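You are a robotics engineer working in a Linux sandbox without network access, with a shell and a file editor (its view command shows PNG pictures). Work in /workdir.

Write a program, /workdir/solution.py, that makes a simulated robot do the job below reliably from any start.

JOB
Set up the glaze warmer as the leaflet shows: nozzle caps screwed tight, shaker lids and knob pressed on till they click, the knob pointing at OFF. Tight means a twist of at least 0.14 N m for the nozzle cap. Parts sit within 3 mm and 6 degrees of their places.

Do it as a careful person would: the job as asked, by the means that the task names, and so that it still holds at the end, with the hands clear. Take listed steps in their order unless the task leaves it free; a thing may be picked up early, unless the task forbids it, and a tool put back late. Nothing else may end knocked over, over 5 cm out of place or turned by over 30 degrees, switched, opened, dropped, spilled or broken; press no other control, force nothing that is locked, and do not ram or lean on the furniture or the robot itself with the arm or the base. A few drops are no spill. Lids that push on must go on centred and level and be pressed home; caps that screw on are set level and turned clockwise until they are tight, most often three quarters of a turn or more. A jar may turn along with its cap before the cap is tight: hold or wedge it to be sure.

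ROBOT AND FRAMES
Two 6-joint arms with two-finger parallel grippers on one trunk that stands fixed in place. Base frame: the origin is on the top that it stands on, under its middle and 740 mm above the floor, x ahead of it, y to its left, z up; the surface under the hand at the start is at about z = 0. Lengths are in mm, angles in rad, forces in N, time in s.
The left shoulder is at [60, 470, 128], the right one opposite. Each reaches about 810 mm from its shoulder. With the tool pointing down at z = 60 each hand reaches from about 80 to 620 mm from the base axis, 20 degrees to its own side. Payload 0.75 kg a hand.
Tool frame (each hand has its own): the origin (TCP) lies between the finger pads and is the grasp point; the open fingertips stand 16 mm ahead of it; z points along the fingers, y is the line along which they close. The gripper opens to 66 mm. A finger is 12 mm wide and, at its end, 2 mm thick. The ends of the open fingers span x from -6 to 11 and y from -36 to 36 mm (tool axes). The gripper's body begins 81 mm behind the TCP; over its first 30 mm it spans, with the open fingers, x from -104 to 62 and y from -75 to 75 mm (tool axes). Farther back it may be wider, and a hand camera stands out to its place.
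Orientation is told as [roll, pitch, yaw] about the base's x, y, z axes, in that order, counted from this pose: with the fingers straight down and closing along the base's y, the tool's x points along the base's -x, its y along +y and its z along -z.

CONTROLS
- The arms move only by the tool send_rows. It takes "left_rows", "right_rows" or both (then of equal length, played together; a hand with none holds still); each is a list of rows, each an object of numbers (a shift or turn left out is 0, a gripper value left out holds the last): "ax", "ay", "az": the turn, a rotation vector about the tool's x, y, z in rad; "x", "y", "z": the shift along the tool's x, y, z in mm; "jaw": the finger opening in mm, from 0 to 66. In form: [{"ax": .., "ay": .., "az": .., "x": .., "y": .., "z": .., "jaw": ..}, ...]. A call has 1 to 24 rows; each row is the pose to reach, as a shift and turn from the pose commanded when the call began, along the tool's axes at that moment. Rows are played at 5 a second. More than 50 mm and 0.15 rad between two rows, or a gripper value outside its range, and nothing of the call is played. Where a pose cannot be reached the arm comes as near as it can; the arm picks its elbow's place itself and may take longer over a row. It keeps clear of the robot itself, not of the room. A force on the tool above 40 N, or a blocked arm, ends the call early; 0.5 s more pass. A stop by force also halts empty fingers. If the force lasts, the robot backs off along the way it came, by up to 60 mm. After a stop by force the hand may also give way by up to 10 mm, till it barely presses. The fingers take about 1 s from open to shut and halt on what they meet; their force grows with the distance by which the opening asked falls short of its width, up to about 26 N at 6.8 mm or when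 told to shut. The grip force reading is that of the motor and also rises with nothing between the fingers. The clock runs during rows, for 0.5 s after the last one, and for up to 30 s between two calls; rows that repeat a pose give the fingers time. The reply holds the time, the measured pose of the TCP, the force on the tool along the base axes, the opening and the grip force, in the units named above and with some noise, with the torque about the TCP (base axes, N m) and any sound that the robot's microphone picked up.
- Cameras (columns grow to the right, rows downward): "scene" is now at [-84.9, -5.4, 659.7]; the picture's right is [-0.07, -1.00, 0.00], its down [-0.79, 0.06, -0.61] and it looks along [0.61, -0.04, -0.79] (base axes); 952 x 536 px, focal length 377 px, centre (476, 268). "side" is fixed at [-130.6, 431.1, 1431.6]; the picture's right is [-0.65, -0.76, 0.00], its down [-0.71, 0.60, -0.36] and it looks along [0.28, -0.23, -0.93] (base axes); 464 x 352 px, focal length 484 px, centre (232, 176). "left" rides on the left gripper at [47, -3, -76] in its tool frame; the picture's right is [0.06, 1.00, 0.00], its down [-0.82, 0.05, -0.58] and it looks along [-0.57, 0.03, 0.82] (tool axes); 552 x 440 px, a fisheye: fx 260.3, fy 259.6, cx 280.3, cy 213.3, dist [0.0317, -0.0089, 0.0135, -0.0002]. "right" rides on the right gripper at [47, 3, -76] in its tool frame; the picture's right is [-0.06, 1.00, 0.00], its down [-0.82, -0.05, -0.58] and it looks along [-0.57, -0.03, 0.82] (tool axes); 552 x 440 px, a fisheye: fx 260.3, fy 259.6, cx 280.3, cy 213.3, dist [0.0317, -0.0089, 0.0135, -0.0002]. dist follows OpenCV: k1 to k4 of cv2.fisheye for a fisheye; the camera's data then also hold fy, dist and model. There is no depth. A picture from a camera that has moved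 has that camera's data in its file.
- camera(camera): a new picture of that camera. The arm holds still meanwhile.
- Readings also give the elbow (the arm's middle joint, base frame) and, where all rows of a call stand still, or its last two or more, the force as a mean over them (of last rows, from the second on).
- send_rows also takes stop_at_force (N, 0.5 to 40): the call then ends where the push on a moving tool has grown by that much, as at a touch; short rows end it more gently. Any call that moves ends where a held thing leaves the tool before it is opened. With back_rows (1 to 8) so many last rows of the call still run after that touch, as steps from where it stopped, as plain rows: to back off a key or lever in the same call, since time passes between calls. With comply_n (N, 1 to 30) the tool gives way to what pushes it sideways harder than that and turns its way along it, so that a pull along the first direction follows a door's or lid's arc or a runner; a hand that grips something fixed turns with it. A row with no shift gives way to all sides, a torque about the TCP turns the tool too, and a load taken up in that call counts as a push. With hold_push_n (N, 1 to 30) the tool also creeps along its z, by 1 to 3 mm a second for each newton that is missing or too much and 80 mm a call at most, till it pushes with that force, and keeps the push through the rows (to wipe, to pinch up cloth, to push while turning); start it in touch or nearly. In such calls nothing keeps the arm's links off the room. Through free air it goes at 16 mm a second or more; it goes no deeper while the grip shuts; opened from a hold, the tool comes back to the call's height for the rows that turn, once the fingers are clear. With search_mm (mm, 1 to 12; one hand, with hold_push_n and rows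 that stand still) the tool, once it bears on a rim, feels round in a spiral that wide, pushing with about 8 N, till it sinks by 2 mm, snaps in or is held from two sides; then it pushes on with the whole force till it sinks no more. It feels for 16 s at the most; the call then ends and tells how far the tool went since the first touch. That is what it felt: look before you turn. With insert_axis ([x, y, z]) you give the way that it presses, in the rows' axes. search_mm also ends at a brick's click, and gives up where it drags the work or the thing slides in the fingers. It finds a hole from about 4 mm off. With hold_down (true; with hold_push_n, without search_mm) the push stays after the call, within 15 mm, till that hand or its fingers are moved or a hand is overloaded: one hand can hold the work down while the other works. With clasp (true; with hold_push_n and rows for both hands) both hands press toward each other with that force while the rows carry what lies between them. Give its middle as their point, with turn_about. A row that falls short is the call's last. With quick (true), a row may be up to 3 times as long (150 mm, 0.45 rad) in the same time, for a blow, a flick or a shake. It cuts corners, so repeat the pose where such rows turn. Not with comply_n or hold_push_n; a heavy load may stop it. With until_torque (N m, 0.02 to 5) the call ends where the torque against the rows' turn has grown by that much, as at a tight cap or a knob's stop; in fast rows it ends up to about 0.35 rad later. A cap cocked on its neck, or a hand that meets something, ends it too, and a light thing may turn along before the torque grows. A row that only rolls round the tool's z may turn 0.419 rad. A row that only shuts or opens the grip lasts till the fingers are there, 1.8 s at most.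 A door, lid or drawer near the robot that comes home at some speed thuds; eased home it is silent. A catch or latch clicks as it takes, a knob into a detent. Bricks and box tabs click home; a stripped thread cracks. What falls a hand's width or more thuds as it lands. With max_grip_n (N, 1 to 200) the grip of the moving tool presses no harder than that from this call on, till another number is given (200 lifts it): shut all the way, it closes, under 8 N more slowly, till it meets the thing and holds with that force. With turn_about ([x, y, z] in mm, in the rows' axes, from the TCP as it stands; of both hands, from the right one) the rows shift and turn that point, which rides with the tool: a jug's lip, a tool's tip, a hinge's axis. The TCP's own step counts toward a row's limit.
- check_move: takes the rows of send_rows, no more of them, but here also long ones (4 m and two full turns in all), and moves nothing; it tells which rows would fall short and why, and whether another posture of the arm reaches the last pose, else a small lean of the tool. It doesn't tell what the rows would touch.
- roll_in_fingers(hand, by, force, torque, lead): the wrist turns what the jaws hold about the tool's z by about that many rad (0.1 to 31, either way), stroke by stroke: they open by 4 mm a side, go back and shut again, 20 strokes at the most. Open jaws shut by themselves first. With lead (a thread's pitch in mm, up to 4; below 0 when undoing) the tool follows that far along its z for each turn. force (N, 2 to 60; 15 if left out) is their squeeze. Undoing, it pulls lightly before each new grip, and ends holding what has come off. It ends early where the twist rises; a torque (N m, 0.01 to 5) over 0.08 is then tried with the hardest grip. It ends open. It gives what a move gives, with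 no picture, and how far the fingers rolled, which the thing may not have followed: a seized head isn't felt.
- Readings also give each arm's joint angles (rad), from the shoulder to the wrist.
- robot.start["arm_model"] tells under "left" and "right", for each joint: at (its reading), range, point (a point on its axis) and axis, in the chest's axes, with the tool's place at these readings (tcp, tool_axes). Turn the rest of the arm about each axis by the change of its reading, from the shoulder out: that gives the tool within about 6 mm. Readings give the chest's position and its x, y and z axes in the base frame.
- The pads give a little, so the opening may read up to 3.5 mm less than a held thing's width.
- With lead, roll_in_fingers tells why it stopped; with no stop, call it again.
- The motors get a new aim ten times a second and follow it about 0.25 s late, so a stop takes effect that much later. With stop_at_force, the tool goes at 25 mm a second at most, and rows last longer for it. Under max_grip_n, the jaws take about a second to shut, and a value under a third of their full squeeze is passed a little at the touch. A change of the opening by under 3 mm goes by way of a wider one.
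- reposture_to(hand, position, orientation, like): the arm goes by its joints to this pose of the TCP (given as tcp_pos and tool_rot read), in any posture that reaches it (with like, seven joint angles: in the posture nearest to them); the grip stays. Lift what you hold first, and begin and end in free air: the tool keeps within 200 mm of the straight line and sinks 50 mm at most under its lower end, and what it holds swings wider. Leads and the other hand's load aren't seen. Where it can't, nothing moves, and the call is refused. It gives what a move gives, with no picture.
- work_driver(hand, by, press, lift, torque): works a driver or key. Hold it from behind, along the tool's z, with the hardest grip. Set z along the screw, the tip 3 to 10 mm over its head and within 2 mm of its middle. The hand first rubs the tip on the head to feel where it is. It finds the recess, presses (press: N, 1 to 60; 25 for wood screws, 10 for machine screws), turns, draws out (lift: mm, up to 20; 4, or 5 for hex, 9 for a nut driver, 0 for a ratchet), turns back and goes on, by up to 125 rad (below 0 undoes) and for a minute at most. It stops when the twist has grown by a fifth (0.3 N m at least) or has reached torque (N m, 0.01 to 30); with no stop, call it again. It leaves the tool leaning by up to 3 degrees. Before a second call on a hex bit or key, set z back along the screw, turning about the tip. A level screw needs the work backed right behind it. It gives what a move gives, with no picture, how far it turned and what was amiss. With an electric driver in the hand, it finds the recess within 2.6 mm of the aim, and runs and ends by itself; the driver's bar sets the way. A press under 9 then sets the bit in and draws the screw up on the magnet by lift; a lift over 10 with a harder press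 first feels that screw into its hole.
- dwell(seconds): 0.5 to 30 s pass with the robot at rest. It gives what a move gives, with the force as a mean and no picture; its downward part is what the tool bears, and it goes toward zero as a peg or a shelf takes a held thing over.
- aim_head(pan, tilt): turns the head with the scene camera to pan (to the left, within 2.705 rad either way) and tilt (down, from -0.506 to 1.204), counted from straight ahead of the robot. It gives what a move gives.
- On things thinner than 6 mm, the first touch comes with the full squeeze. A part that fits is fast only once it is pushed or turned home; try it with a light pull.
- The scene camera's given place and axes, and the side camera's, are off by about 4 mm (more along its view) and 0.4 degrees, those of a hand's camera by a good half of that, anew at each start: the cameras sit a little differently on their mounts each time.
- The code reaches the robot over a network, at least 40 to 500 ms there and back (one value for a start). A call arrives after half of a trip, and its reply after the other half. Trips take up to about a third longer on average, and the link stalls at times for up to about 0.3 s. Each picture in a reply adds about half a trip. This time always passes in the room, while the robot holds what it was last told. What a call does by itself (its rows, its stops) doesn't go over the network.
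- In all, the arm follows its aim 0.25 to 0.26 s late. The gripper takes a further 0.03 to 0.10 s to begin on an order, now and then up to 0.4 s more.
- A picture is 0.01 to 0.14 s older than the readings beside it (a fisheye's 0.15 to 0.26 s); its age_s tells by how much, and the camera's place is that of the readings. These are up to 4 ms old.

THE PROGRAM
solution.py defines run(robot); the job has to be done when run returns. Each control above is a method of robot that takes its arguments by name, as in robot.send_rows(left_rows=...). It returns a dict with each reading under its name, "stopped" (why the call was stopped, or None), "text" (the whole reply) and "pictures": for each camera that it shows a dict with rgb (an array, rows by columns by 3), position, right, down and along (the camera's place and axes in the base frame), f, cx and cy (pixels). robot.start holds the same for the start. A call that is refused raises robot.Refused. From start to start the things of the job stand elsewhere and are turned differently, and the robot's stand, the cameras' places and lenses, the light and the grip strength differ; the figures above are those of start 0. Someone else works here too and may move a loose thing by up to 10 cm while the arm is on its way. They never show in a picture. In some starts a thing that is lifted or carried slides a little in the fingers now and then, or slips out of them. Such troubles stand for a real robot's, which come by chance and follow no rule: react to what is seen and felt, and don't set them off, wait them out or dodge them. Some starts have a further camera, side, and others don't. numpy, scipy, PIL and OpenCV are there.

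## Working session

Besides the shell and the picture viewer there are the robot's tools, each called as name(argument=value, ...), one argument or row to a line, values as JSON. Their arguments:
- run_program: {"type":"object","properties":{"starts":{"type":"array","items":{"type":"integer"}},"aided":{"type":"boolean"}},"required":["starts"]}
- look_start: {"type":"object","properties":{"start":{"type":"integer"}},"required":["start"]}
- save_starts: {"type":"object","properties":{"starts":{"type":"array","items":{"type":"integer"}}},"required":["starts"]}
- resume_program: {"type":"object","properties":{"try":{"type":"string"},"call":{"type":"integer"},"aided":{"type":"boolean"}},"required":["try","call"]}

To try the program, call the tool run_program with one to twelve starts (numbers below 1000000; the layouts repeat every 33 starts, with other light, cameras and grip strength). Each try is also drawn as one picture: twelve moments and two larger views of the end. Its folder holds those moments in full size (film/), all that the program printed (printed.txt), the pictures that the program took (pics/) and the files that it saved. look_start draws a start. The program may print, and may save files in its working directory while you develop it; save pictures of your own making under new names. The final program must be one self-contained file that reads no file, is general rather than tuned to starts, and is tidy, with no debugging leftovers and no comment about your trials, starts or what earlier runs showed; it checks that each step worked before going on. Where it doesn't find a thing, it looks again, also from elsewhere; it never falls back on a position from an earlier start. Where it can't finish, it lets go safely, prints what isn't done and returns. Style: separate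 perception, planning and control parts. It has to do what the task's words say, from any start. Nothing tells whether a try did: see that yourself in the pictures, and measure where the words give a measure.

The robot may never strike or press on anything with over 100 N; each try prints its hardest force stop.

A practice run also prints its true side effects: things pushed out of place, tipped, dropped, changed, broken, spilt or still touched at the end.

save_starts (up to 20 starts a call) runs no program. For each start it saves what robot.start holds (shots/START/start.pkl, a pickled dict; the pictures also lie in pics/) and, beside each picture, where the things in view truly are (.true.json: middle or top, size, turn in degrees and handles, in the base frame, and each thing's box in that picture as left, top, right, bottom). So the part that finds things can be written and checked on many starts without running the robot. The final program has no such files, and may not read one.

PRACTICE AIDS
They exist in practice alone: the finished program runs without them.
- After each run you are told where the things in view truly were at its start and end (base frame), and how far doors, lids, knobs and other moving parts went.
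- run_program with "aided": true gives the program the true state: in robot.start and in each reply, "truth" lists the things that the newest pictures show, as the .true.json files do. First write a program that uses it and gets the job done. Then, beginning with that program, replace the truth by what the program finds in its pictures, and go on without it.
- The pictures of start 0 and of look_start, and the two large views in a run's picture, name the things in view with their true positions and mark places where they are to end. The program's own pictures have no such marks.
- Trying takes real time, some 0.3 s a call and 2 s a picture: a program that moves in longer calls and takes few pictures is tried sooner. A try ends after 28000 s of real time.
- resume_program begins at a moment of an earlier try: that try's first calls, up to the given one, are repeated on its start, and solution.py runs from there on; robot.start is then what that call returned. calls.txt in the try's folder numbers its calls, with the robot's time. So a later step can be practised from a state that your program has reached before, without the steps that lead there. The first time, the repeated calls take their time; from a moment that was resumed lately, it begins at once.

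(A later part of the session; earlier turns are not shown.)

run_program(
  starts=[1017,60,27,126,1004,113,146,179,212,245,1001,110],
  aided=true,
)

```text
start 1017: the program ran to its end; ended at 168 s after 57 calls; force stops 0; side effects: warmer strawberry is still touched; warmer strawberry does not stay where it was left; picture: runs/022_start1017/film.png
truly, at the start (base frame, mm): water insert middle [425.0, 315.0, 55.0], turned -90.0 degrees; well plate middle [320.0, 315.0, 31.0], turned -90.0 degrees; chocolate glaze bottle middle [196.0, 211.0, 71.0], turned 113.0 degrees; strawberry glaze bottle middle [73.0, 329.0, 21.0], turned -169.0 degrees; pandan glaze bottle middle [185.0, 276.0, 71.0], turned -12.0 degrees; red sugar shaker middle [217.0, -175.0, 42.0], turned -90.0 degrees; yellow sugar shaker middle [203.0, -273.0, 42.0], turned 89.0 degrees; blue sugar shaker middle [228.0, -328.0, 42.0], turned 1.0 degrees; dial thermometer middle [143.0, -231.0, 10.0], turned -32.0 degrees; nozzle cap middle [380.0, -200.0, 33.0], turned 26.0 degrees; nozzle cap middle [375.0, -253.0, 33.0], turned -90.0 degrees; nozzle cap middle [409.0, -439.0, 11.0], turned -176.0 degrees; shaker lid middle [297.0, -175.0, 20.0], turned -90.0 degrees; shaker lid middle [297.0, -253.0, 20.0], turned -90.0 degrees; shaker lid middle [326.0, -412.0, 8.0], turned -88.0 degrees; heat knob middle [453.0, -142.0, 23.0], turned -23.0 degrees
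truly, at the end (base frame, mm): water insert middle [425.0, 315.0, 55.0], turned -90.0 degrees; well plate middle [320.0, 315.0, 31.0], turned -90.0 degrees; chocolate glaze bottle middle [196.0, 211.0, 71.0], turned 113.0 degrees; strawberry glaze bottle middle [317.0, 43.0, 167.0], turned -168.0 degrees; pandan glaze bottle middle [185.0, 276.0, 71.0], turned -12.0 degrees; red sugar shaker middle [217.0, -175.0, 42.0], turned -90.0 degrees; yellow sugar shaker middle [203.0, -273.0, 42.0], turned 89.0 degrees; blue sugar shaker middle [228.0, -328.0, 42.0], turned 1.0 degrees; dial thermometer middle [143.0, -231.0, 10.0], turned -32.0 degrees; nozzle cap middle [380.0, -200.0, 33.0], turned 26.0 degrees; nozzle cap middle [375.0, -253.0, 33.0], turned -90.0 degrees; nozzle cap middle [409.0, -439.0, 11.0], turned -176.0 degrees; shaker lid middle [297.0, -175.0, 20.0], turned -90.0 degrees; shaker lid middle [297.0, -253.0, 20.0], turned -90.0 degrees; shaker lid middle [326.0, -412.0, 8.0], turned -88.0 degrees; heat knob middle [453.0, -142.0, 23.0], turned -23.0 degrees
Setback: the fingers missed the strawberry bottle.
Setback: the fingers missed the strawberry bottle.
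Setback: the fingers missed the strawberry bottle.
GOT strawberry bottle try 4 support 0.44
real 526 waiting 159 calls 57 pics 18 clock 167.4

start 60: the program ran to its end; ended at 194 s after 73 calls; force stops 0; side effects: warmer strawberry is still touched; warmer strawberry does not stay where it was left; picture: runs/022_start60/film.png
truly, at the start (base frame, mm): water insert middle [425.0, 315.0, 55.0], turned -90.0 degrees; well plate middle [320.0, 315.0, 31.0], turned -90.0 degrees; chocolate glaze bottle middle [196.0, 211.0, 71.0], turned 113.0 degrees; strawberry glaze bottle middle [73.0, 329.0, 21.0], turned -169.0 degrees; pandan glaze bottle middle [185.0, 276.0, 71.0], turned -12.0 degrees; red sugar shaker middle [217.0, -175.0, 42.0], turned -90.0 degrees; yellow sugar shaker middle [203.0, -273.0, 42.0], turned 89.0 degrees; blue sugar shaker middle [228.0, -328.0, 42.0], turned 1.0 degrees; dial thermometer middle [143.0, -232.0, 10.0], turned -32.0 degrees; nozzle cap middle [380.0, -200.0, 33.0], turned 26.0 degrees; nozzle cap middle [375.0, -253.0, 33.0], turned -90.0 degrees; nozzle cap middle [409.0, -439.0, 11.0], turned -176.0 degrees; shaker lid middle [297.0, -175.0, 20.0], turned -90.0 degrees; shaker lid middle [297.0, -253.0, 20.0], turned -90.0 degrees; shaker lid middle [326.0, -412.0, 8.0], turned -88.0 degrees; heat knob middle [453.0, -142.0, 23.0], turned -23.0 degrees
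truly, at the end (base frame, mm): water insert middle [425.0, 315.0, 55.0], turned -90.0 degrees; well plate middle [320.0, 315.0, 31.0], turned -90.0 degrees; chocolate glaze bottle middle [196.0, 211.0, 71.0], turned 113.0 degrees; strawberry glaze bottle middle [315.0, 24.0, 162.0], turned 106.0 degrees; pandan glaze bottle middle [185.0, 276.0, 71.0], turned -12.0 degrees; red sugar shaker middle [217.0, -175.0, 42.0], turned -90.0 degrees; yellow sugar shaker middle [203.0, -273.0, 42.0], turned 89.0 degrees; blue sugar shaker middle [228.0, -328.0, 42.0], turned 1.0 degrees; dial thermometer middle [143.0, -232.0, 10.0], turned -32.0 degrees; nozzle cap middle [380.0, -200.0, 33.0], turned 26.0 degrees; nozzle cap middle [375.0, -253.0, 33.0], turned -90.0 degrees; nozzle cap middle [409.0, -439.0, 11.0], turned -176.0 degrees; shaker lid middle [297.0, -175.0, 20.0], turned -90.0 degrees; shaker lid middle [297.0, -253.0, 20.0], turned -90.0 degrees; shaker lid middle [326.0, -412.0, 8.0], turned -88.0 degrees; heat knob middle [453.0, -142.0, 23.0], turned -23.0 degrees
Setback: the fingers missed the strawberry bottle.
Setback: the fingers missed the strawberry bottle.
Setback: the fingers missed the strawberry bottle.
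Setback: the fingers missed the strawberry bottle.
Setback: the fingers missed the strawberry bottle.
GOT strawberry bottle try 6 support 0.60
real 577 waiting 196 calls 73 pics 22 clock 193.8

start 27: the program ran to its end; ended at 242 s after 94 calls; force stops 0; side effects: none; picture: runs/022_start27/film.png
truly, at the start (base frame, mm): water insert middle [425.0, 315.0, 55.0], turned -90.0 degrees; well plate middle [320.0, 315.0, 31.0], turned -90.0 degrees; chocolate glaze bottle middle [196.0, 211.0, 71.0], turned 113.0 degrees; strawberry glaze bottle middle [73.0, 329.0, 21.0], turned -169.0 degrees; pandan glaze bottle middle [185.0, 276.0, 71.0], turned -12.0 degrees; red sugar shaker middle [217.0, -175.0, 42.0], turned -90.0 degrees; yellow sugar shaker middle [203.0, -273.0, 42.0], turned 89.0 degrees; blue sugar shaker middle [228.0, -328.0, 42.0], turned 1.0 degrees; dial thermometer middle [143.0, -231.0, 10.0], turned -32.0 degrees; nozzle cap middle [380.0, -200.0, 33.0], turned 26.0 degrees; nozzle cap middle [375.0, -253.0, 33.0], turned -90.0 degrees; nozzle cap middle [409.0, -439.0, 11.0], turned -176.0 degrees; shaker lid middle [297.0, -175.0, 20.0], turned -90.0 degrees; shaker lid middle [297.0, -253.0, 20.0], turned -90.0 degrees; shaker lid middle [326.0, -412.0, 8.0], turned -88.0 degrees; heat knob middle [453.0, -142.0, 23.0], turned -23.0 degrees
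truly, at the end (base frame, mm): water insert middle [425.0, 315.0, 55.0], turned -90.0 degrees; well plate middle [320.0, 315.0, 31.0], turned -90.0 degrees; chocolate glaze bottle middle [196.0, 211.0, 71.0], turned 113.0 degrees; strawberry glaze bottle middle [86.0, 340.0, 21.0], turned -165.0 degrees; pandan glaze bottle middle [185.0, 276.0, 71.0], turned -12.0 degrees; red sugar shaker middle [217.0, -175.0, 42.0], turned -90.0 degrees; yellow sugar shaker middle [203.0, -273.0, 42.0], turned 89.0 degrees; blue sugar shaker middle [228.0, -328.0, 42.0], turned 1.0 degrees; dial thermometer middle [143.0, -231.0, 10.0], turned -32.0 degrees; nozzle cap middle [380.0, -200.0, 33.0], turned 26.0 degrees; nozzle cap middle [375.0, -253.0, 33.0], turned -90.0 degrees; nozzle cap middle [409.0, -439.0, 11.0], turned -176.0 degrees; shaker lid middle [297.0, -175.0, 20.0], turned -90.0 degrees; shaker lid middle [297.0, -253.0, 20.0], turned -90.0 degrees; shaker lid middle [326.0, -412.0, 8.0], turned -88.0 degrees; heat knob middle [453.0, -142.0, 23.0], turned -23.0 degrees
Setback: the fingers missed the strawberry bottle.
Setback: the fingers missed the strawberry bottle.
Setback: the fingers missed the strawberry bottle.
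Setback: the fingers missed the strawberry bottle.
Setback: the fingers missed the strawberry bottle.
Setback: the fingers missed the strawberry bottle.
Setback: the fingers missed the strawberry bottle.
Setback: the fingers missed the strawberry bottle.
Setback: the fingers missed the strawberry bottle.
real 645 waiting 229 calls 94 pics 27 clock 242.0

start 126: the program ran to its end; ended at 221 s after 91 calls; force stops 0; side effects: none; picture: runs/022_start126/film.png
truly, at the start (base frame, mm): water insert middle [425.0, 315.0, 55.0], turned -90.0 degrees; well plate middle [320.0, 315.0, 31.0], turned -90.0 degrees; chocolate glaze bottle middle [196.0, 211.0, 71.0], turned 113.0 degrees; strawberry glaze bottle middle [73.0, 329.0, 21.0], turned -169.0 degrees; pandan glaze bottle middle [185.0, 276.0, 71.0], turned -12.0 degrees; red sugar shaker middle [217.0, -175.0, 42.0], turned -90.0 degrees; yellow sugar shaker middle [203.0, -273.0, 42.0], turned 89.0 degrees; blue sugar shaker middle [228.0, -328.0, 42.0], turned 1.0 degrees; dial thermometer middle [143.0, -231.0, 10.0], turned -32.0 degrees; nozzle cap middle [380.0, -200.0, 33.0], turned 26.0 degrees; nozzle cap middle [375.0, -253.0, 33.0], turned -90.0 degrees; nozzle cap middle [409.0, -439.0, 11.0], turned -176.0 degrees; shaker lid middle [297.0, -175.0, 20.0], turned -90.0 degrees; shaker lid middle [297.0, -253.0, 20.0], turned -90.0 degrees; shaker lid middle [326.0, -412.0, 8.0], turned -88.0 degrees; heat knob middle [453.0, -142.0, 23.0], turned -23.0 degrees
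truly, at the end (base frame, mm): water insert middle [425.0, 315.0, 55.0], turned -90.0 degrees; well plate middle [320.0, 315.0, 31.0], turned -90.0 degrees; chocolate glaze bottle middle [196.0, 211.0, 71.0], turned 113.0 degrees; strawberry glaze bottle middle [82.0, 338.0, 21.0], turned -168.0 degrees; pandan glaze bottle middle [185.0, 276.0, 71.0], turned -12.0 degrees; red sugar shaker middle [217.0, -175.0, 42.0], turned -90.0 degrees; yellow sugar shaker middle [203.0, -273.0, 42.0], turned 89.0 degrees; blue sugar shaker middle [228.0, -328.0, 42.0], turned 1.0 degrees; dial thermometer middle [143.0, -231.0, 10.0], turned -32.0 degrees; nozzle cap middle [380.0, -200.0, 33.0], turned 26.0 degrees; nozzle cap middle [375.0, -253.0, 33.0], turned -90.0 degrees; nozzle cap middle [409.0, -439.0, 11.0], turned -176.0 degrees; shaker lid middle [297.0, -175.0, 20.0], turned -90.0 degrees; shaker lid middle [297.0, -253.0, 20.0], turned -90.0 degrees; shaker lid middle [326.0, -412.0, 8.0], turned -88.0 degrees; heat knob middle [453.0, -142.0, 23.0], turned -23.0 degrees
Setback: the fingers missed the strawberry bottle.
Setback: the fingers missed the strawberry bottle.
Setback: the fingers missed the strawberry bottle.
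Setback: the fingers missed the strawberry bottle.
Setback: the fingers missed the strawberry bottle.
Setback: the fingers missed the strawberry bottle.
Setback: the fingers missed the strawberry bottle.
Setback: the fingers missed the strawberry bottle.
Setback: the fingers missed the strawberry bottle.
real 703 waiting 205 calls 91 pics 28 clock 220.5

start 1004: the program ran to its end; ended at 119 s after 48 calls; force stops 0; side effects: warmer gauge is still touched; picture: runs/022_start1004/film.png
truly, at the start (base frame, mm): water insert middle [465.0, 346.0, 55.0], turned 68.0 degrees; well plate middle [320.0, 265.0, 31.0], turned -90.0 degrees; chocolate glaze bottle middle [234.0, 370.0, 71.0], turned -173.0 degrees; strawberry glaze bottle middle [431.0, 40.0, 71.0], turned 178.0 degrees; pandan glaze bottle middle [222.0, 287.0, 71.0], turned 125.0 degrees; red sugar shaker middle [205.0, -235.0, 42.0], turned 84.0 degrees; yellow sugar shaker middle [129.0, -335.0, 30.0], turned -165.0 degrees; blue sugar shaker middle [217.0, -381.0, 42.0], turned -90.0 degrees; dial thermometer middle [185.0, -486.0, 10.0], turned 24.0 degrees; nozzle cap middle [375.0, -225.0, 33.0], turned -90.0 degrees; nozzle cap middle [381.0, -289.0, 33.0], turned 67.0 degrees; nozzle cap middle [378.0, -427.0, 33.0], turned 24.0 degrees; shaker lid middle [306.0, -213.0, 20.0], turned 110.0 degrees; shaker lid middle [281.0, -346.0, 20.0], turned -131.0 degrees; shaker lid middle [261.0, -463.0, 8.0], turned -109.0 degrees; heat knob middle [449.0, -225.0, 23.0], turned 82.0 degrees
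truly, at the end (base frame, mm): water insert middle [465.0, 346.0, 55.0], turned 68.0 degrees; well plate middle [320.0, 265.0, 31.0], turned -90.0 degrees; chocolate glaze bottle middle [234.0, 370.0, 71.0], turned -173.0 degrees; strawberry glaze bottle middle [431.0, 40.0, 71.0], turned 178.0 degrees; pandan glaze bottle middle [222.0, 287.0, 71.0], turned 125.0 degrees; red sugar shaker middle [205.0, -235.0, 42.0], turned 84.0 degrees; yellow sugar shaker middle [129.0, -335.0, 30.0], turned -165.0 degrees; blue sugar shaker middle [217.0, -381.0, 42.0], turned -90.0 degrees; dial thermometer middle [318.0, -111.0, 153.0], turned -96.0 degrees; nozzle cap middle [375.0, -225.0, 33.0], turned -90.0 degrees; nozzle cap middle [381.0, -289.0, 33.0], turned 67.0 degrees; nozzle cap middle [378.0, -427.0, 33.0], turned 24.0 degrees; shaker lid middle [306.0, -213.0, 20.0], turned 110.0 degrees; shaker lid middle [281.0, -346.0, 20.0], turned -131.0 degrees; shaker lid middle [261.0, -463.0, 8.0], turned -109.0 degrees; heat knob middle [449.0, -225.0, 23.0], turned 82.0 degrees
GOT thermometer try 1 support 0.64
real 526 waiting 127 calls 48 pics 16 clock 118.8

start 113: the program ran to its end; ended at 119 s after 47 calls; force stops 0; side effects: warmer gauge is still touched; picture: runs/022_start113/film.png
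truly, at the start (base frame, mm): water insert middle [465.0, 346.0, 55.0], turned 68.0 degrees; well plate middle [320.0, 265.0, 31.0], turned -90.0 degrees; chocolate glaze bottle middle [234.0, 370.0, 71.0], turned -173.0 degrees; strawberry glaze bottle middle [431.0, 40.0, 71.0], turned 178.0 degrees; pandan glaze bottle middle [222.0, 287.0, 71.0], turned 125.0 degrees; red sugar shaker middle [205.0, -235.0, 42.0], turned 84.0 degrees; yellow sugar shaker middle [129.0, -335.0, 30.0], turned -165.0 degrees; blue sugar shaker middle [217.0, -381.0, 42.0], turned -90.0 degrees; dial thermometer middle [185.0, -486.0, 10.0], turned 24.0 degrees; nozzle cap middle [375.0, -225.0, 33.0], turned -90.0 degrees; nozzle cap middle [381.0, -289.0, 33.0], turned 67.0 degrees; nozzle cap middle [378.0, -427.0, 33.0], turned 24.0 degrees; shaker lid middle [306.0, -213.0, 20.0], turned 110.0 degrees; shaker lid middle [281.0, -346.0, 20.0], turned -131.0 degrees; shaker lid middle [261.0, -463.0, 8.0], turned -109.0 degrees; heat knob middle [449.0, -225.0, 23.0], turned 82.0 degrees
truly, at the end (base frame, mm): water insert middle [465.0, 346.0, 55.0], turned 68.0 degrees; well plate middle [320.0, 265.0, 31.0], turned -90.0 degrees; chocolate glaze bottle middle [234.0, 370.0, 71.0], turned -173.0 degrees; strawberry glaze bottle middle [431.0, 40.0, 71.0], turned 178.0 degrees; pandan glaze bottle middle [222.0, 287.0, 71.0], turned 125.0 degrees; red sugar shaker middle [205.0, -235.0, 42.0], turned 84.0 degrees; yellow sugar shaker middle [129.0, -335.0, 30.0], turned -165.0 degrees; blue sugar shaker middle [217.0, -381.0, 42.0], turned -90.0 degrees; dial thermometer middle [319.0, -111.0, 154.0], turned -78.0 degrees; nozzle cap middle [375.0, -225.0, 33.0],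 turned -90.0 degrees; nozzle cap middle [381.0, -289.0, 33.0], turned 67.0 degrees; nozzle cap middle [378.0, -427.0, 33.0], turned 24.0 degrees; shaker lid middle [306.0, -213.0, 20.0], turned 110.0 degrees; shaker lid middle [281.0, -346.0, 20.0], turned -131.0 degrees; shaker lid middle [261.0, -463.0, 8.0], turned -109.0 degrees; heat knob middle [449.0, -225.0, 23.0], turned 82.0 degrees
GOT thermometer try 1 support 0.74
real 499 waiting 128 calls 47 pics 16 clock 119.1

start 146: the program ran to its end; ended at 21 s after 16 calls; force stops 0; side effects: none; picture: runs/022_start146/film.png
truly, at the start (base frame, mm): water insert middle [465.0, 346.0, 55.0], turned 68.0 degrees; well plate middle [320.0, 265.0, 31.0], turned -90.0 degrees; chocolate glaze bottle middle [234.0, 370.0, 71.0], turned -173.0 degrees; strawberry glaze bottle middle [431.0, 40.0, 71.0], turned 178.0 degrees; pandan glaze bottle middle [222.0, 287.0, 71.0], turned 125.0 degrees; red sugar shaker middle [205.0, -235.0, 42.0], turned 84.0 degrees; yellow sugar shaker middle [129.0, -335.0, 30.0], turned -165.0 degrees; blue sugar shaker middle [217.0, -381.0, 42.0], turned -90.0 degrees; dial thermometer middle [185.0, -486.0, 10.0], turned 24.0 degrees; nozzle cap middle [375.0, -225.0, 33.0], turned -90.0 degrees; nozzle cap middle [381.0, -289.0, 33.0], turned 67.0 degrees; nozzle cap middle [378.0, -427.0, 33.0], turned 24.0 degrees; shaker lid middle [306.0, -213.0, 20.0], turned 110.0 degrees; shaker lid middle [281.0, -346.0, 20.0], turned -131.0 degrees; shaker lid middle [261.0, -463.0, 8.0], turned -109.0 degrees; heat knob middle [449.0, -225.0, 23.0], turned 82.0 degrees
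truly, at the end (base frame, mm): water insert middle [465.0, 346.0, 55.0], turned 68.0 degrees; well plate middle [320.0, 265.0, 31.0], turned -90.0 degrees; chocolate glaze bottle middle [234.0, 370.0, 71.0], turned -173.0 degrees; strawberry glaze bottle middle [431.0, 40.0, 71.0], turned 178.0 degrees; pandan glaze bottle middle [222.0, 287.0, 71.0], turned 125.0 degrees; red sugar shaker middle [205.0, -235.0, 42.0], turned 84.0 degrees; yellow sugar shaker middle [129.0, -335.0, 30.0], turned -165.0 degrees; blue sugar shaker middle [217.0, -381.0, 42.0], turned -90.0 degrees; dial thermometer middle [185.0, -486.0, 10.0], turned 24.0 degrees; nozzle cap middle [375.0, -225.0, 33.0], turned -90.0 degrees; nozzle cap middle [381.0, -289.0, 33.0], turned 67.0 degrees; nozzle cap middle [378.0, -427.0, 33.0], turned 24.0 degrees; shaker lid middle [306.0, -213.0, 20.0], turned 110.0 degrees; shaker lid middle [281.0, -346.0, 20.0], turned -131.0 degrees; shaker lid middle [261.0, -463.0, 8.0], turned -109.0 degrees; heat knob middle [449.0, -225.0, 23.0], turned 82.0 degrees
Setback: the warmer isn't to be seen.
Setback: the warmer isn't to be seen.
Traceback (most recent call last):
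  File "solution.py", line 2950, in run
    try: DEV.job=Job(Proxy(robot)); DEV.job.run()
                                    ~~~~~~~~~~~^^
  File "solution.py", line 2959, in _run
    part=min(W.standing(),key=lambda p:min(length((p.centre-h.chain.shoulder)[:2]) for h in W.hands)-p.kind.radius*.3)
ValueError: min() iterable argument is empty

real 29 waiting 26 calls 16 pics 6 clock 20.2

start 179: the program ran to its end; ended at 95 s after 33 calls; force stops 0; side effects: warmer gauge is still touched; picture: runs/022_start179/film.png
truly, at the start (base frame, mm): water insert middle [465.0, 346.0, 55.0], turned 68.0 degrees; well plate middle [320.0, 265.0, 31.0], turned -90.0 degrees; chocolate glaze bottle middle [234.0, 370.0, 71.0], turned -173.0 degrees; strawberry glaze bottle middle [431.0, 40.0, 71.0], turned 178.0 degrees; pandan glaze bottle middle [222.0, 287.0, 71.0], turned 125.0 degrees; red sugar shaker middle [205.0, -235.0, 42.0], turned 84.0 degrees; yellow sugar shaker middle [129.0, -335.0, 30.0], turned -165.0 degrees; blue sugar shaker middle [217.0, -381.0, 42.0], turned -90.0 degrees; dial thermometer middle [185.0, -486.0, 10.0], turned 24.0 degrees; nozzle cap middle [375.0, -225.0, 33.0], turned -90.0 degrees; nozzle cap middle [381.0, -289.0, 33.0], turned 67.0 degrees; nozzle cap middle [378.0, -427.0, 33.0], turned 24.0 degrees; shaker lid middle [306.0, -213.0, 20.0], turned 110.0 degrees; shaker lid middle [281.0, -346.0, 20.0], turned -131.0 degrees; shaker lid middle [261.0, -463.0, 8.0], turned -109.0 degrees; heat knob middle [448.0, -225.0, 23.0], turned 82.0 degrees
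truly, at the end (base frame, mm): water insert middle [465.0, 346.0, 55.0], turned 68.0 degrees; well plate middle [320.0, 265.0, 31.0], turned -90.0 degrees; chocolate glaze bottle middle [234.0, 370.0, 71.0], turned -173.0 degrees; strawberry glaze bottle middle [431.0, 40.0, 71.0], turned 178.0 degrees; pandan glaze bottle middle [222.0, 287.0, 71.0], turned 125.0 degrees; red sugar shaker middle [205.0, -235.0, 42.0], turned 84.0 degrees; yellow sugar shaker middle [129.0, -335.0, 30.0], turned -165.0 degrees; blue sugar shaker middle [217.0, -381.0, 42.0], turned -90.0 degrees; dial thermometer middle [314.0, -121.0, 151.0], turned -19.0 degrees; nozzle cap middle [375.0, -225.0, 33.0], turned -90.0 degrees; nozzle cap middle [381.0, -289.0, 33.0], turned 67.0 degrees; nozzle cap middle [378.0, -427.0, 33.0], turned 24.0 degrees; shaker lid middle [306.0, -213.0, 20.0], turned 110.0 degrees; shaker lid middle [281.0, -346.0, 20.0], turned -131.0 degrees; shaker lid middle [261.0, -463.0, 8.0], turned -109.0 degrees; heat knob middle [448.0, -225.0, 23.0], turned 82.0 degrees
GOT thermometer try 1 support 0.84
real 461 waiting 99 calls 33 pics 12 clock 95.2

start 212: the program ran to its end; ended at 134 s after 54 calls; force stops 0; side effects: warmer gauge is still touched; picture: runs/022_start212/film.png
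truly, at the start (base frame, mm): water insert middle [465.0, 346.0, 55.0], turned 68.0 degrees; well plate middle [320.0, 265.0, 31.0], turned -90.0 degrees; chocolate glaze bottle middle [234.0, 370.0, 71.0], turned -173.0 degrees; strawberry glaze bottle middle [431.0, 40.0, 71.0], turned 178.0 degrees; pandan glaze bottle middle [222.0, 287.0, 71.0], turned 125.0 degrees; red sugar shaker middle [205.0, -235.0, 42.0], turned 84.0 degrees; yellow sugar shaker middle [129.0, -335.0, 30.0], turned -165.0 degrees; blue sugar shaker middle [217.0, -381.0, 42.0], turned -90.0 degrees; dial thermometer middle [185.0, -486.0, 10.0], turned 24.0 degrees; nozzle cap middle [375.0, -225.0, 33.0], turned -90.0 degrees; nozzle cap middle [381.0, -289.0, 33.0], turned 67.0 degrees; nozzle cap middle [378.0, -427.0, 33.0], turned 24.0 degrees; shaker lid middle [306.0, -213.0, 20.0], turned 110.0 degrees; shaker lid middle [281.0, -346.0, 20.0], turned -131.0 degrees; shaker lid middle [261.0, -463.0, 8.0], turned -109.0 degrees; heat knob middle [449.0, -225.0, 23.0], turned 82.0 degrees
truly, at the end (base frame, mm): water insert middle [465.0, 346.0, 55.0], turned 68.0 degrees; well plate middle [320.0, 265.0, 31.0], turned -90.0 degrees; chocolate glaze bottle middle [234.0, 370.0, 71.0], turned -173.0 degrees; strawberry glaze bottle middle [431.0, 40.0, 71.0], turned 178.0 degrees; pandan glaze bottle middle [222.0, 287.0, 71.0], turned 125.0 degrees; red sugar shaker middle [205.0, -235.0, 42.0], turned 84.0 degrees; yellow sugar shaker middle [129.0, -335.0, 30.0], turned -165.0 degrees; blue sugar shaker middle [217.0, -381.0, 42.0], turned -90.0 degrees; dial thermometer middle [319.0, -108.0, 148.0], turned -78.0 degrees; nozzle cap middle [375.0, -225.0, 33.0],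 turned -90.0 degrees; nozzle cap middle [381.0, -289.0, 33.0], turned 67.0 degrees; nozzle cap middle [378.0, -427.0, 33.0], turned 24.0 degrees; shaker lid middle [306.0, -213.0, 20.0], turned 110.0 degrees; shaker lid middle [281.0, -346.0, 20.0], turned -131.0 degrees; shaker lid middle [261.0, -463.0, 8.0], turned -109.0 degrees; heat knob middle [449.0, -225.0, 23.0], turned 82.0 degrees
GOT thermometer try 1 support 0.73
real 506 waiting 137 calls 54 pics 17 clock 134.1

start 245: the program ran to its end; ended at 122 s after 47 calls; force stops 0; side effects: warmer gauge is still touched; picture: runs/022_start245/film.png
truly, at the start (base frame, mm): water insert middle [465.0, 346.0, 55.0], turned 68.0 degrees; well plate middle [320.0, 265.0, 31.0], turned -90.0 degrees; chocolate glaze bottle middle [234.0, 370.0, 71.0], turned -173.0 degrees; strawberry glaze bottle middle [431.0, 40.0, 71.0], turned 178.0 degrees; pandan glaze bottle middle [222.0, 287.0, 71.0], turned 125.0 degrees; red sugar shaker middle [205.0, -235.0, 42.0], turned 84.0 degrees; yellow sugar shaker middle [129.0, -335.0, 30.0], turned -165.0 degrees; blue sugar shaker middle [217.0, -381.0, 42.0], turned -90.0 degrees; dial thermometer middle [185.0, -486.0, 10.0], turned 24.0 degrees; nozzle cap middle [375.0, -225.0, 33.0], turned -90.0 degrees; nozzle cap middle [381.0, -289.0, 33.0], turned 67.0 degrees; nozzle cap middle [378.0, -427.0, 33.0], turned 24.0 degrees; shaker lid middle [306.0, -213.0, 20.0], turned 110.0 degrees; shaker lid middle [281.0, -346.0, 20.0], turned -131.0 degrees; shaker lid middle [261.0, -463.0, 8.0], turned -109.0 degrees; heat knob middle [449.0, -225.0, 23.0], turned 82.0 degrees
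truly, at the end (base frame, mm): water insert middle [465.0, 346.0, 55.0], turned 68.0 degrees; well plate middle [320.0, 265.0, 31.0], turned -90.0 degrees; chocolate glaze bottle middle [234.0, 370.0, 71.0], turned -173.0 degrees; strawberry glaze bottle middle [431.0, 40.0, 71.0], turned 178.0 degrees; pandan glaze bottle middle [222.0, 287.0, 71.0], turned 125.0 degrees; red sugar shaker middle [205.0, -235.0, 42.0], turned 84.0 degrees; yellow sugar shaker middle [129.0, -335.0, 30.0], turned -165.0 degrees; blue sugar shaker middle [217.0, -381.0, 42.0], turned -90.0 degrees; dial thermometer middle [318.0, -111.0, 153.0], turned -78.0 degrees; nozzle cap middle [375.0, -225.0, 33.0], turned -90.0 degrees; nozzle cap middle [381.0, -289.0, 33.0], turned 67.0 degrees; nozzle cap middle [378.0, -427.0, 33.0], turned 24.0 degrees; shaker lid middle [306.0, -213.0, 20.0], turned 110.0 degrees; shaker lid middle [281.0, -346.0, 20.0], turned -131.0 degrees; shaker lid middle [261.0, -463.0, 8.0], turned -109.0 degrees; heat knob middle [449.0, -225.0, 23.0], turned 82.0 degrees
GOT thermometer try 1 support 0.74
real 483 waiting 135 calls 47 pics 16 clock 122.2

start 1001: the program ran to its end; ended at 282 s after 125 calls; force stops 0; side effects: warmer yellow is still touched; warmer yellow does not stay where it was left; picture: runs/022_start1001/film.png
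truly, at the start (base frame, mm): water insert middle [499.0, 308.0, 53.0], turned 156.0 degrees; well plate middle [320.0, 265.0, 31.0], turned -90.0 degrees; chocolate glaze bottle middle [196.0, 369.0, 71.0], turned -67.0 degrees; strawberry glaze bottle middle [117.0, 229.0, 59.0], turned -79.0 degrees; pandan glaze bottle middle [137.0, 58.0, 59.0], turned -79.0 degrees; red sugar shaker middle [119.0, -196.0, 20.0], turned 90.0 degrees; yellow sugar shaker middle [116.0, -349.0, 20.0], turned 95.0 degrees; blue sugar shaker middle [217.0, -381.0, 42.0], turned -90.0 degrees; dial thermometer middle [209.0, -480.0, 10.0], turned 82.0 degrees; nozzle cap middle [425.0, -147.0, 33.0], turned -19.0 degrees; nozzle cap middle [375.0, -280.0, 33.0], turned 117.0 degrees; nozzle cap middle [373.0, -355.0, 33.0], turned 3.0 degrees; shaker lid middle [290.0, -203.0, 20.0], turned -2.0 degrees; shaker lid middle [297.0, -303.0, 20.0], turned -90.0 degrees; shaker lid middle [281.0, -381.0, 20.0], turned -148.0 degrees; heat knob middle [443.0, -250.0, 23.0], turned -90.0 degrees
truly, at the end (base frame, mm): water insert middle [499.0, 308.0, 53.0], turned 156.0 degrees; well plate middle [320.0, 265.0, 31.0], turned -90.0 degrees; chocolate glaze bottle middle [196.0, 369.0, 71.0], turned -67.0 degrees; strawberry glaze bottle middle [117.0, 229.0, 59.0], turned -79.0 degrees; pandan glaze bottle middle [137.0, 58.0, 59.0], turned -79.0 degrees; red sugar shaker middle [119.0, -196.0, 20.0], turned 90.0 degrees; yellow sugar shaker middle [220.0, 17.0, 105.0], turned -167.0 degrees; blue sugar shaker middle [217.0, -381.0, 42.0], turned -90.0 degrees; dial thermometer middle [209.0, -480.0, 10.0], turned 82.0 degrees; nozzle cap middle [425.0, -147.0, 33.0], turned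 -19.0 degrees; nozzle cap middle [375.0, -280.0, 33.0], turned 117.0 degrees; nozzle cap middle [373.0, -355.0, 33.0], turned 3.0 degrees; shaker lid middle [290.0, -203.0, 20.0], turned -2.0 degrees; shaker lid middle [297.0, -303.0, 20.0], turned -90.0 degrees; shaker lid middle [281.0, -381.0, 20.0], turned -148.0 degrees; heat knob middle [443.0, -250.0, 23.0], turned -90.0 degrees
Setback: stopped in row 11 (right hand): the held thing left the tool; the commanded pose is now the measured one.
Setback: stopped in row 10 (right hand): the held thing left the tool; the commanded pose is now the measured one.
Setback: stopped in row 9 (right hand): the held thing left the tool; the commanded pose is now the measured one.
GOT yellow shaker try 4 support 0.91
real 680 waiting 305 calls 125 pics 41 clock 282.4

start 110: the program ran to its end; ended at 160 s after 67 calls; force stops 0; side effects: warmer yellow is still touched; picture: runs/022_start110/film.png
truly, at the start (base frame, mm): water insert middle [499.0, 308.0, 53.0], turned 156.0 degrees; well plate middle [320.0, 265.0, 31.0], turned -90.0 degrees; chocolate glaze bottle middle [196.0, 369.0, 71.0], turned -67.0 degrees; strawberry glaze bottle middle [117.0, 229.0, 59.0], turned -79.0 degrees; pandan glaze bottle middle [137.0, 58.0, 59.0], turned -79.0 degrees; red sugar shaker middle [119.0, -196.0, 20.0], turned 90.0 degrees; yellow sugar shaker middle [116.0, -349.0, 20.0], turned 95.0 degrees; blue sugar shaker middle [217.0, -381.0, 42.0], turned -90.0 degrees; dial thermometer middle [209.0, -480.0, 10.0], turned 82.0 degrees; nozzle cap middle [425.0, -147.0, 33.0], turned -19.0 degrees; nozzle cap middle [375.0, -280.0, 33.0], turned 117.0 degrees; nozzle cap middle [373.0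, -355.0, 33.0], turned 3.0 degrees; shaker lid middle [290.0, -203.0, 20.0], turned -2.0 degrees; shaker lid middle [297.0, -303.0, 20.0], turned -90.0 degrees; shaker lid middle [281.0, -381.0, 20.0], turned -148.0 degrees; heat knob middle [443.0, -250.0, 23.0], turned -90.0 degrees
truly, at the end (base frame, mm): water insert middle [499.0, 308.0, 53.0], turned 156.0 degrees; well plate middle [320.0, 265.0, 31.0], turned -90.0 degrees; chocolate glaze bottle middle [196.0, 369.0, 71.0], turned -67.0 degrees; strawberry glaze bottle middle [117.0, 229.0, 59.0], turned -79.0 degrees; pandan glaze bottle middle [137.0, 58.0, 59.0], turned -79.0 degrees; red sugar shaker middle [119.0, -196.0, 20.0], turned 90.0 degrees; yellow sugar shaker middle [221.0, 19.0, 103.0], turned -94.0 degrees; blue sugar shaker middle [217.0, -381.0, 42.0], turned -90.0 degrees; dial thermometer middle [209.0, -480.0, 10.0], turned 82.0 degrees; nozzle cap middle [425.0, -147.0, 33.0], turned -19.0 degrees; nozzle cap middle [375.0, -280.0, 33.0], turned 117.0 degrees; nozzle cap middle [373.0, -355.0, 33.0], turned 3.0 degrees; shaker lid middle [290.0, -203.0, 20.0], turned -2.0 degrees; shaker lid middle [297.0, -303.0, 20.0], turned -90.0 degrees; shaker lid middle [281.0, -381.0, 20.0], turned -148.0 degrees; heat knob middle [443.0, -250.0, 23.0], turned -90.0 degrees
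Setback: the yellow shaker isn't where it was set down.
GOT yellow shaker try 2 support 0.87
real 484 waiting 170 calls 67 pics 22 clock 159.6
```

```bash
cd /workdir && cp /tmp/final_018.py solution.py; for s in 1017 60 27 126 1004 113 146 179 212 245 1001 110; do echo == $s; grep "PLAN\|TEXT\|PRINT\|  gap " runs/022_start$s/notes.txt | head -24 | sed 's/hand out of reach, approached as far as the arm can//' | cut -c1-170; done
```

```text
== 1017
24 46 PLAN strawberry bottle left [270.0 520.0   0.0] cost 25.9 lean 50 45 [ 71.4 327.4  21.1]
30 88  gap 30.0 24.0 0.0
32 91 PRINT Setback: the fingers missed the strawberry bottle.
32 91 PLAN strawberry bottle left [270.0 520.0   0.0] cost 26.0 lean 50 45 [ 71.6 328.7  20.9]
37 106  gap 30.4 24.0 0.0
39 110 PRINT Setback: the fingers missed the strawberry bottle.
39 110 PLAN strawberry bottle left [270.0 520.0   0.0] cost 27.1 lean 50 45 [ 72.6 328.7  20.9]
45 125  gap 30.2 24.0 0.0
47 128 PRINT Setback: the fingers missed the strawberry bottle.
47 128 PLAN strawberry bottle left final cost 28.7 lean 47 45 [ 74.0 328.9  21.0]
53 144  gap 22.7 24.0 0.0
57 167 PRINT GOT strawberry bottle try 4 support 0.44
57 167 PRINT real 526 waiting 159 calls 57 pics 18 clock 167.4
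== 60
24 43 PLAN strawberry bottle left [270.0 520.0   0.0] cost 25.9 lean 50 45 [ 72.3 323.5  21.0]
30 83  gap 30.2 24.0 0.0
32 87 PRINT Setback: the fingers missed the strawberry bottle.
32 87 PLAN strawberry bottle left [270.0 520.0   0.0] cost 26.1 lean 50 45 [ 71.6 325.2  20.9]
37 101  gap 30.4 24.0 0.0
39 105 PRINT Setback: the fingers missed the strawberry bottle.
39 105 PLAN strawberry bottle left [510.0 520.0   0.0] cost 27.7 lean 38 60 [ 73.0 325.8  20.9]
46 124  gap 30.0 24.0 0.0
48 128 PRINT Setback: the fingers missed the strawberry bottle.
48 128 PLAN strawberry bottle left final cost 28.0 lean 50 45 [ 73.2 325.9  20.9]
54 146  gap 30.1 24.0 0.0
56 150 PRINT Setback: the fingers missed the strawberry bottle.
56 150 PLAN strawberry bottle left final cost 27.7 lean 50 45 [ 75.4 327.1  20.9]
62 163  gap 30.2 24.0 0.0
64 166 PRINT Setback: the fingers missed the strawberry bottle.
64 166 PLAN strawberry bottle left final cost 31.5 lean 47 45 [ 76.8 327.5  20.9]
70 180  gap 23.2 24.0 0.0
73 194 PRINT GOT strawberry bottle try 6 support 0.60
73 194 PRINT real 577 waiting 196 calls 73 pics 22 clock 193.8
== 27
24 43 PLAN strawberry bottle left [270.0 520.0   0.0] cost 25.9 lean 50 45 [ 73.2 326.5  20.9]
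30 84  gap 30.1 24.0 0.0
32 88 PRINT Setback: the fingers missed the strawberry bottle.
32 88 PLAN strawberry bottle left [270.0 520.0   0.0] cost 26.1 lean 50 45 [ 74.3 327.3  20.6]
38 104  gap 30.3 24.0 0.0
40 108 PRINT Setback: the fingers missed the strawberry bottle.
40 108 PLAN strawberry bottle left final cost 26.5 lean 50 45 [ 76.0 327.0  20.6]
45 122  gap 30.2 24.0 0.0
47 126 PRINT Setback: the fingers missed the strawberry bottle.
47 126 PLAN strawberry bottle left [270.0 520.0   0.0] cost 28.3 lean 38 60 [ 78.3 327.4  20.6]
52 139  gap 30.1 24.0 0.0
54 143 PRINT Setback: the fingers missed the strawberry bottle.
54 143 PLAN strawberry bottle left [270.0 520.0   0.0] cost 29.5 lean 38 60 [ 81.5 327.7  20.6]
60 158  gap 29.9 24.0 0.0
62 162 PRINT Setback: the fingers missed the strawberry bottle.
62 162 PLAN strawberry bottle left final cost 28.3 lean 45 45 [ 82.8 329.2  20.6]
69 181  gap 29.9 24.0 0.0
71 185 PRINT Setback: the fingers missed the strawberry bottle.
71 185 PLAN strawberry bottle left [510.0 520.0   0.0] cost 30.2 lean 38 60 [ 83.0 333.6  20.6]
76 198  gap 30.2 24.0 0.0
78 202 PRINT Setback: the fingers missed the strawberry bottle.
78 202 PLAN strawberry bottle left final cost 29.1 lean 50 45 [ 83.0 332.9  20.6]
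84 220  gap 30.1 24.0 0.0
86 223 PRINT Setback: the fingers missed the strawberry bottle.
== 126
25 43 PLAN strawberry bottle left [270.0 520.0   0.0] cost 25.9 lean 50 45 [ 76.3 328.6  21.1]
30 82  gap 29.8 24.0 0.0
32 86 PRINT Setback: the fingers missed the strawberry bottle.
32 86 PLAN strawberry bottle left [270.0 520.0   0.0] cost 26.0 lean 50 45 [ 76.0 330.3  20.9]
37 98  gap 30.2 24.0 0.0
39 101 PRINT Setback: the fingers missed the strawberry bottle.
39 101 PLAN strawberry bottle left final cost 27.7 lean 50 45 [ 76.7 331.0  20.9]
44 113  gap 30.3 24.0 0.0
46 117 PRINT Setback: the fingers missed the strawberry bottle.
46 117 PLAN strawberry bottle left final cost 27.3 lean 50 45 [ 78.9 330.8  20.9]
51 129  gap 29.9 24.0 0.0
53 132 PRINT Setback: the fingers missed the strawberry bottle.
53 132 PLAN strawberry bottle left [270.0 520.0   0.0] cost 30.3 lean 38 60 [ 80.6 331.4  20.9]
58 145  gap 30.0 24.0 0.0
60 149 PRINT Setback: the fingers missed the strawberry bottle.
60 149 PLAN strawberry bottle left [270.0 520.0   0.0] cost 28.5 lean 50 45 [ 82.1 331.9  20.9]
66 163  gap 30.3 24.0 0.0
68 166 PRINT Setback: the fingers missed the strawberry bottle.
68 166 PLAN strawberry bottle left final cost 28.2 lean 50 45 [ 82.7 332.7  20.9]
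73 178  gap 30.0 24.0 0.0
75 181 PRINT Setback: the fingers missed the strawberry bottle.
75 181 PLAN strawberry bottle left [270.0 520.0   0.0] cost 31.0 lean 38 60 [ 84.2 334.0  20.9]
80 194  gap 30.0 24.0 0.0
82 198 PRINT Setback: the fingers missed the strawberry bottle.
== 1004
24 39 PLAN thermometer right [ 450.0 -462.4    1.2] cost 50.7 lean 29 2 [ 183.4 -484.6    9.6]
30 78  gap 3.4 5.0 0.0
38 95 PLAN thermometer right final cost 2.8 lean 39 38 [ 448.0 -501.5    9.6]
45 110  gap 31.2 33.0 0.0
48 119 PRINT GOT thermometer try 1 support 0.64
48 119 PRINT real 526 waiting 127 calls 48 pics 16 clock 118.8
== 113
24 40 PLAN thermometer right [ 450.0 -462.4    1.2] cost 62.7 lean 29 2 [ 178.6 -483.8    9.6]
29 78  gap 3.6 5.0 0.0
37 96 PLAN thermometer right final cost 2.8 lean 39 38 [ 445.6 -499.3    9.5]
44 110  gap 31.0 33.0 0.0
47 119 PRINT GOT thermometer try 1 support 0.74
47 119 PRINT real 499 waiting 128 calls 47 pics 16 clock 119.1
== 146
10 15 PRINT Setback: the warmer isn't to be seen.
16 20 PRINT Setback: the warmer isn't to be seen.
16 20 PRINT Traceback (most recent call last):
16 20 PRINT real 29 waiting 26 calls 16 pics 6 clock 20.2
== 179
24 41 PLAN thermometer right final cost 46.3 lean 60 30 [ 186.2 -488.3    9.6]
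30 81  gap 32.0 33.0 0.0
33 95 PRINT GOT thermometer try 1 support 0.84
33 95 PRINT real 461 waiting 99 calls 33 pics 12 clock 95.2
== 212
24 43 PLAN thermometer right [ 450.0 -462.4    1.2] cost 51.3 lean 29 2 [ 183.3 -485.0    9.6]
31 85 TEXT send_rows right : row 3 (row 3: the arm would meet the robot's body; short by 7.0 mm and 0.017 rad)
32 85 PRINT short [ 0.2 -1.9 -0.9]
33 88  gap 3.5 5.0 0.0
42 106 PLAN thermometer right final cost 2.8 lean 39 38 [ 450.3 -500.2    9.6]
51 125  gap 31.5 33.0 0.0
54 134 PRINT GOT thermometer try 1 support 0.73
54 134 PRINT real 506 waiting 137 calls 54 pics 17 clock 134.1
== 245
24 42 PLAN thermometer right [ 450.0 -462.4    1.2] cost 53.0 lean 29 2 [ 181.4 -484.6    9.6]
29 80  gap 3.2 5.0 0.0
37 98 PLAN thermometer right final cost 2.8 lean 39 38 [ 445.6 -500.9    9.6]
44 113  gap 31.3 33.0 0.0
47 122 PRINT GOT thermometer try 1 support 0.74
47 122 PRINT real 483 waiting 135 calls 47 pics 16 clock 122.2
== 1001
24 39 PLAN yellow shaker right [ 320.0 -480.0   19.9] cost 35.3 lean 30 0 [ 119.0 -349.8   20.0]
29 77  gap 59.1 60.0 0.0
30 87 PRINT Setback: stopped in row 11 (right hand): the held thing left the tool; the commanded pose is now the measured one.
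37 101 PLAN yellow shaker right [ 320.0 -480.0   19.9] cost 31.8 lean 30 0 [ 119.1 -353.9   20.0]
42 117  gap 59.3 60.0 0.0
51 138 PLAN yellow shaker right [ 510.0 -460.0    0.0] cost 9.0 lean 45 45 [ 347.8 -475.0   19.8]
57 150  gap 38.3 40.0 0.0
58 153 PRINT Setback: stopped in row 10 (right hand): the held thing left the tool; the commanded pose is now the measured one.
65 163 PLAN yellow shaker right [ 510.0 -460.0    0.0] cost 12.3 lean 33 60 [ 354.1 -462.2   19.9]
71 174  gap 38.6 40.0 0.0
72 177 PRINT Setback: stopped in row 9 (right hand): the held thing left the tool; the commanded pose is now the measured one.
100 224 PLAN yellow shaker right [ 430.0 -480.0    0.0] cost 15.1 lean 33 60 [ 492.3 -814.1   19.9]
107 246  gap 38.4 40.0 0.0
116 262 PLAN yellow shaker right final cost 0.1 lean 0 0 [ 432.1 -481.3   30.3]
122 274  gap 38.2 40.0 0.0
125 282 PRINT GOT yellow shaker try 4 support 0.91
125 282 PRINT real 680 waiting 305 calls 125 pics 41 clock 282.4
== 110
24 40 PLAN yellow shaker right [ 300.0 -480.0   19.9] cost 35.1 lean 30 0 [ 113.1 -348.6   19.9]
29 79  gap 59.1 60.0 0.0
38 102 PLAN yellow shaker right [ 510.0 -440.0    0.0] cost 8.9 lean 45 45 [ 330.9 -484.2   19.9]
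43 113  gap 39.0 40.0 0.0
52 128 PRINT Setback: the yellow shaker isn't where it was set down.
58 142 PLAN yellow shaker right final cost 0.0 lean 0 0 [ 522.5 -424.3   30.0]
64 152  gap 38.1 40.0 0.0
67 160 PRINT GOT yellow shaker try 2 support 0.87
67 160 PRINT real 484 waiting 170 calls 67 pics 22 clock 159.6
```

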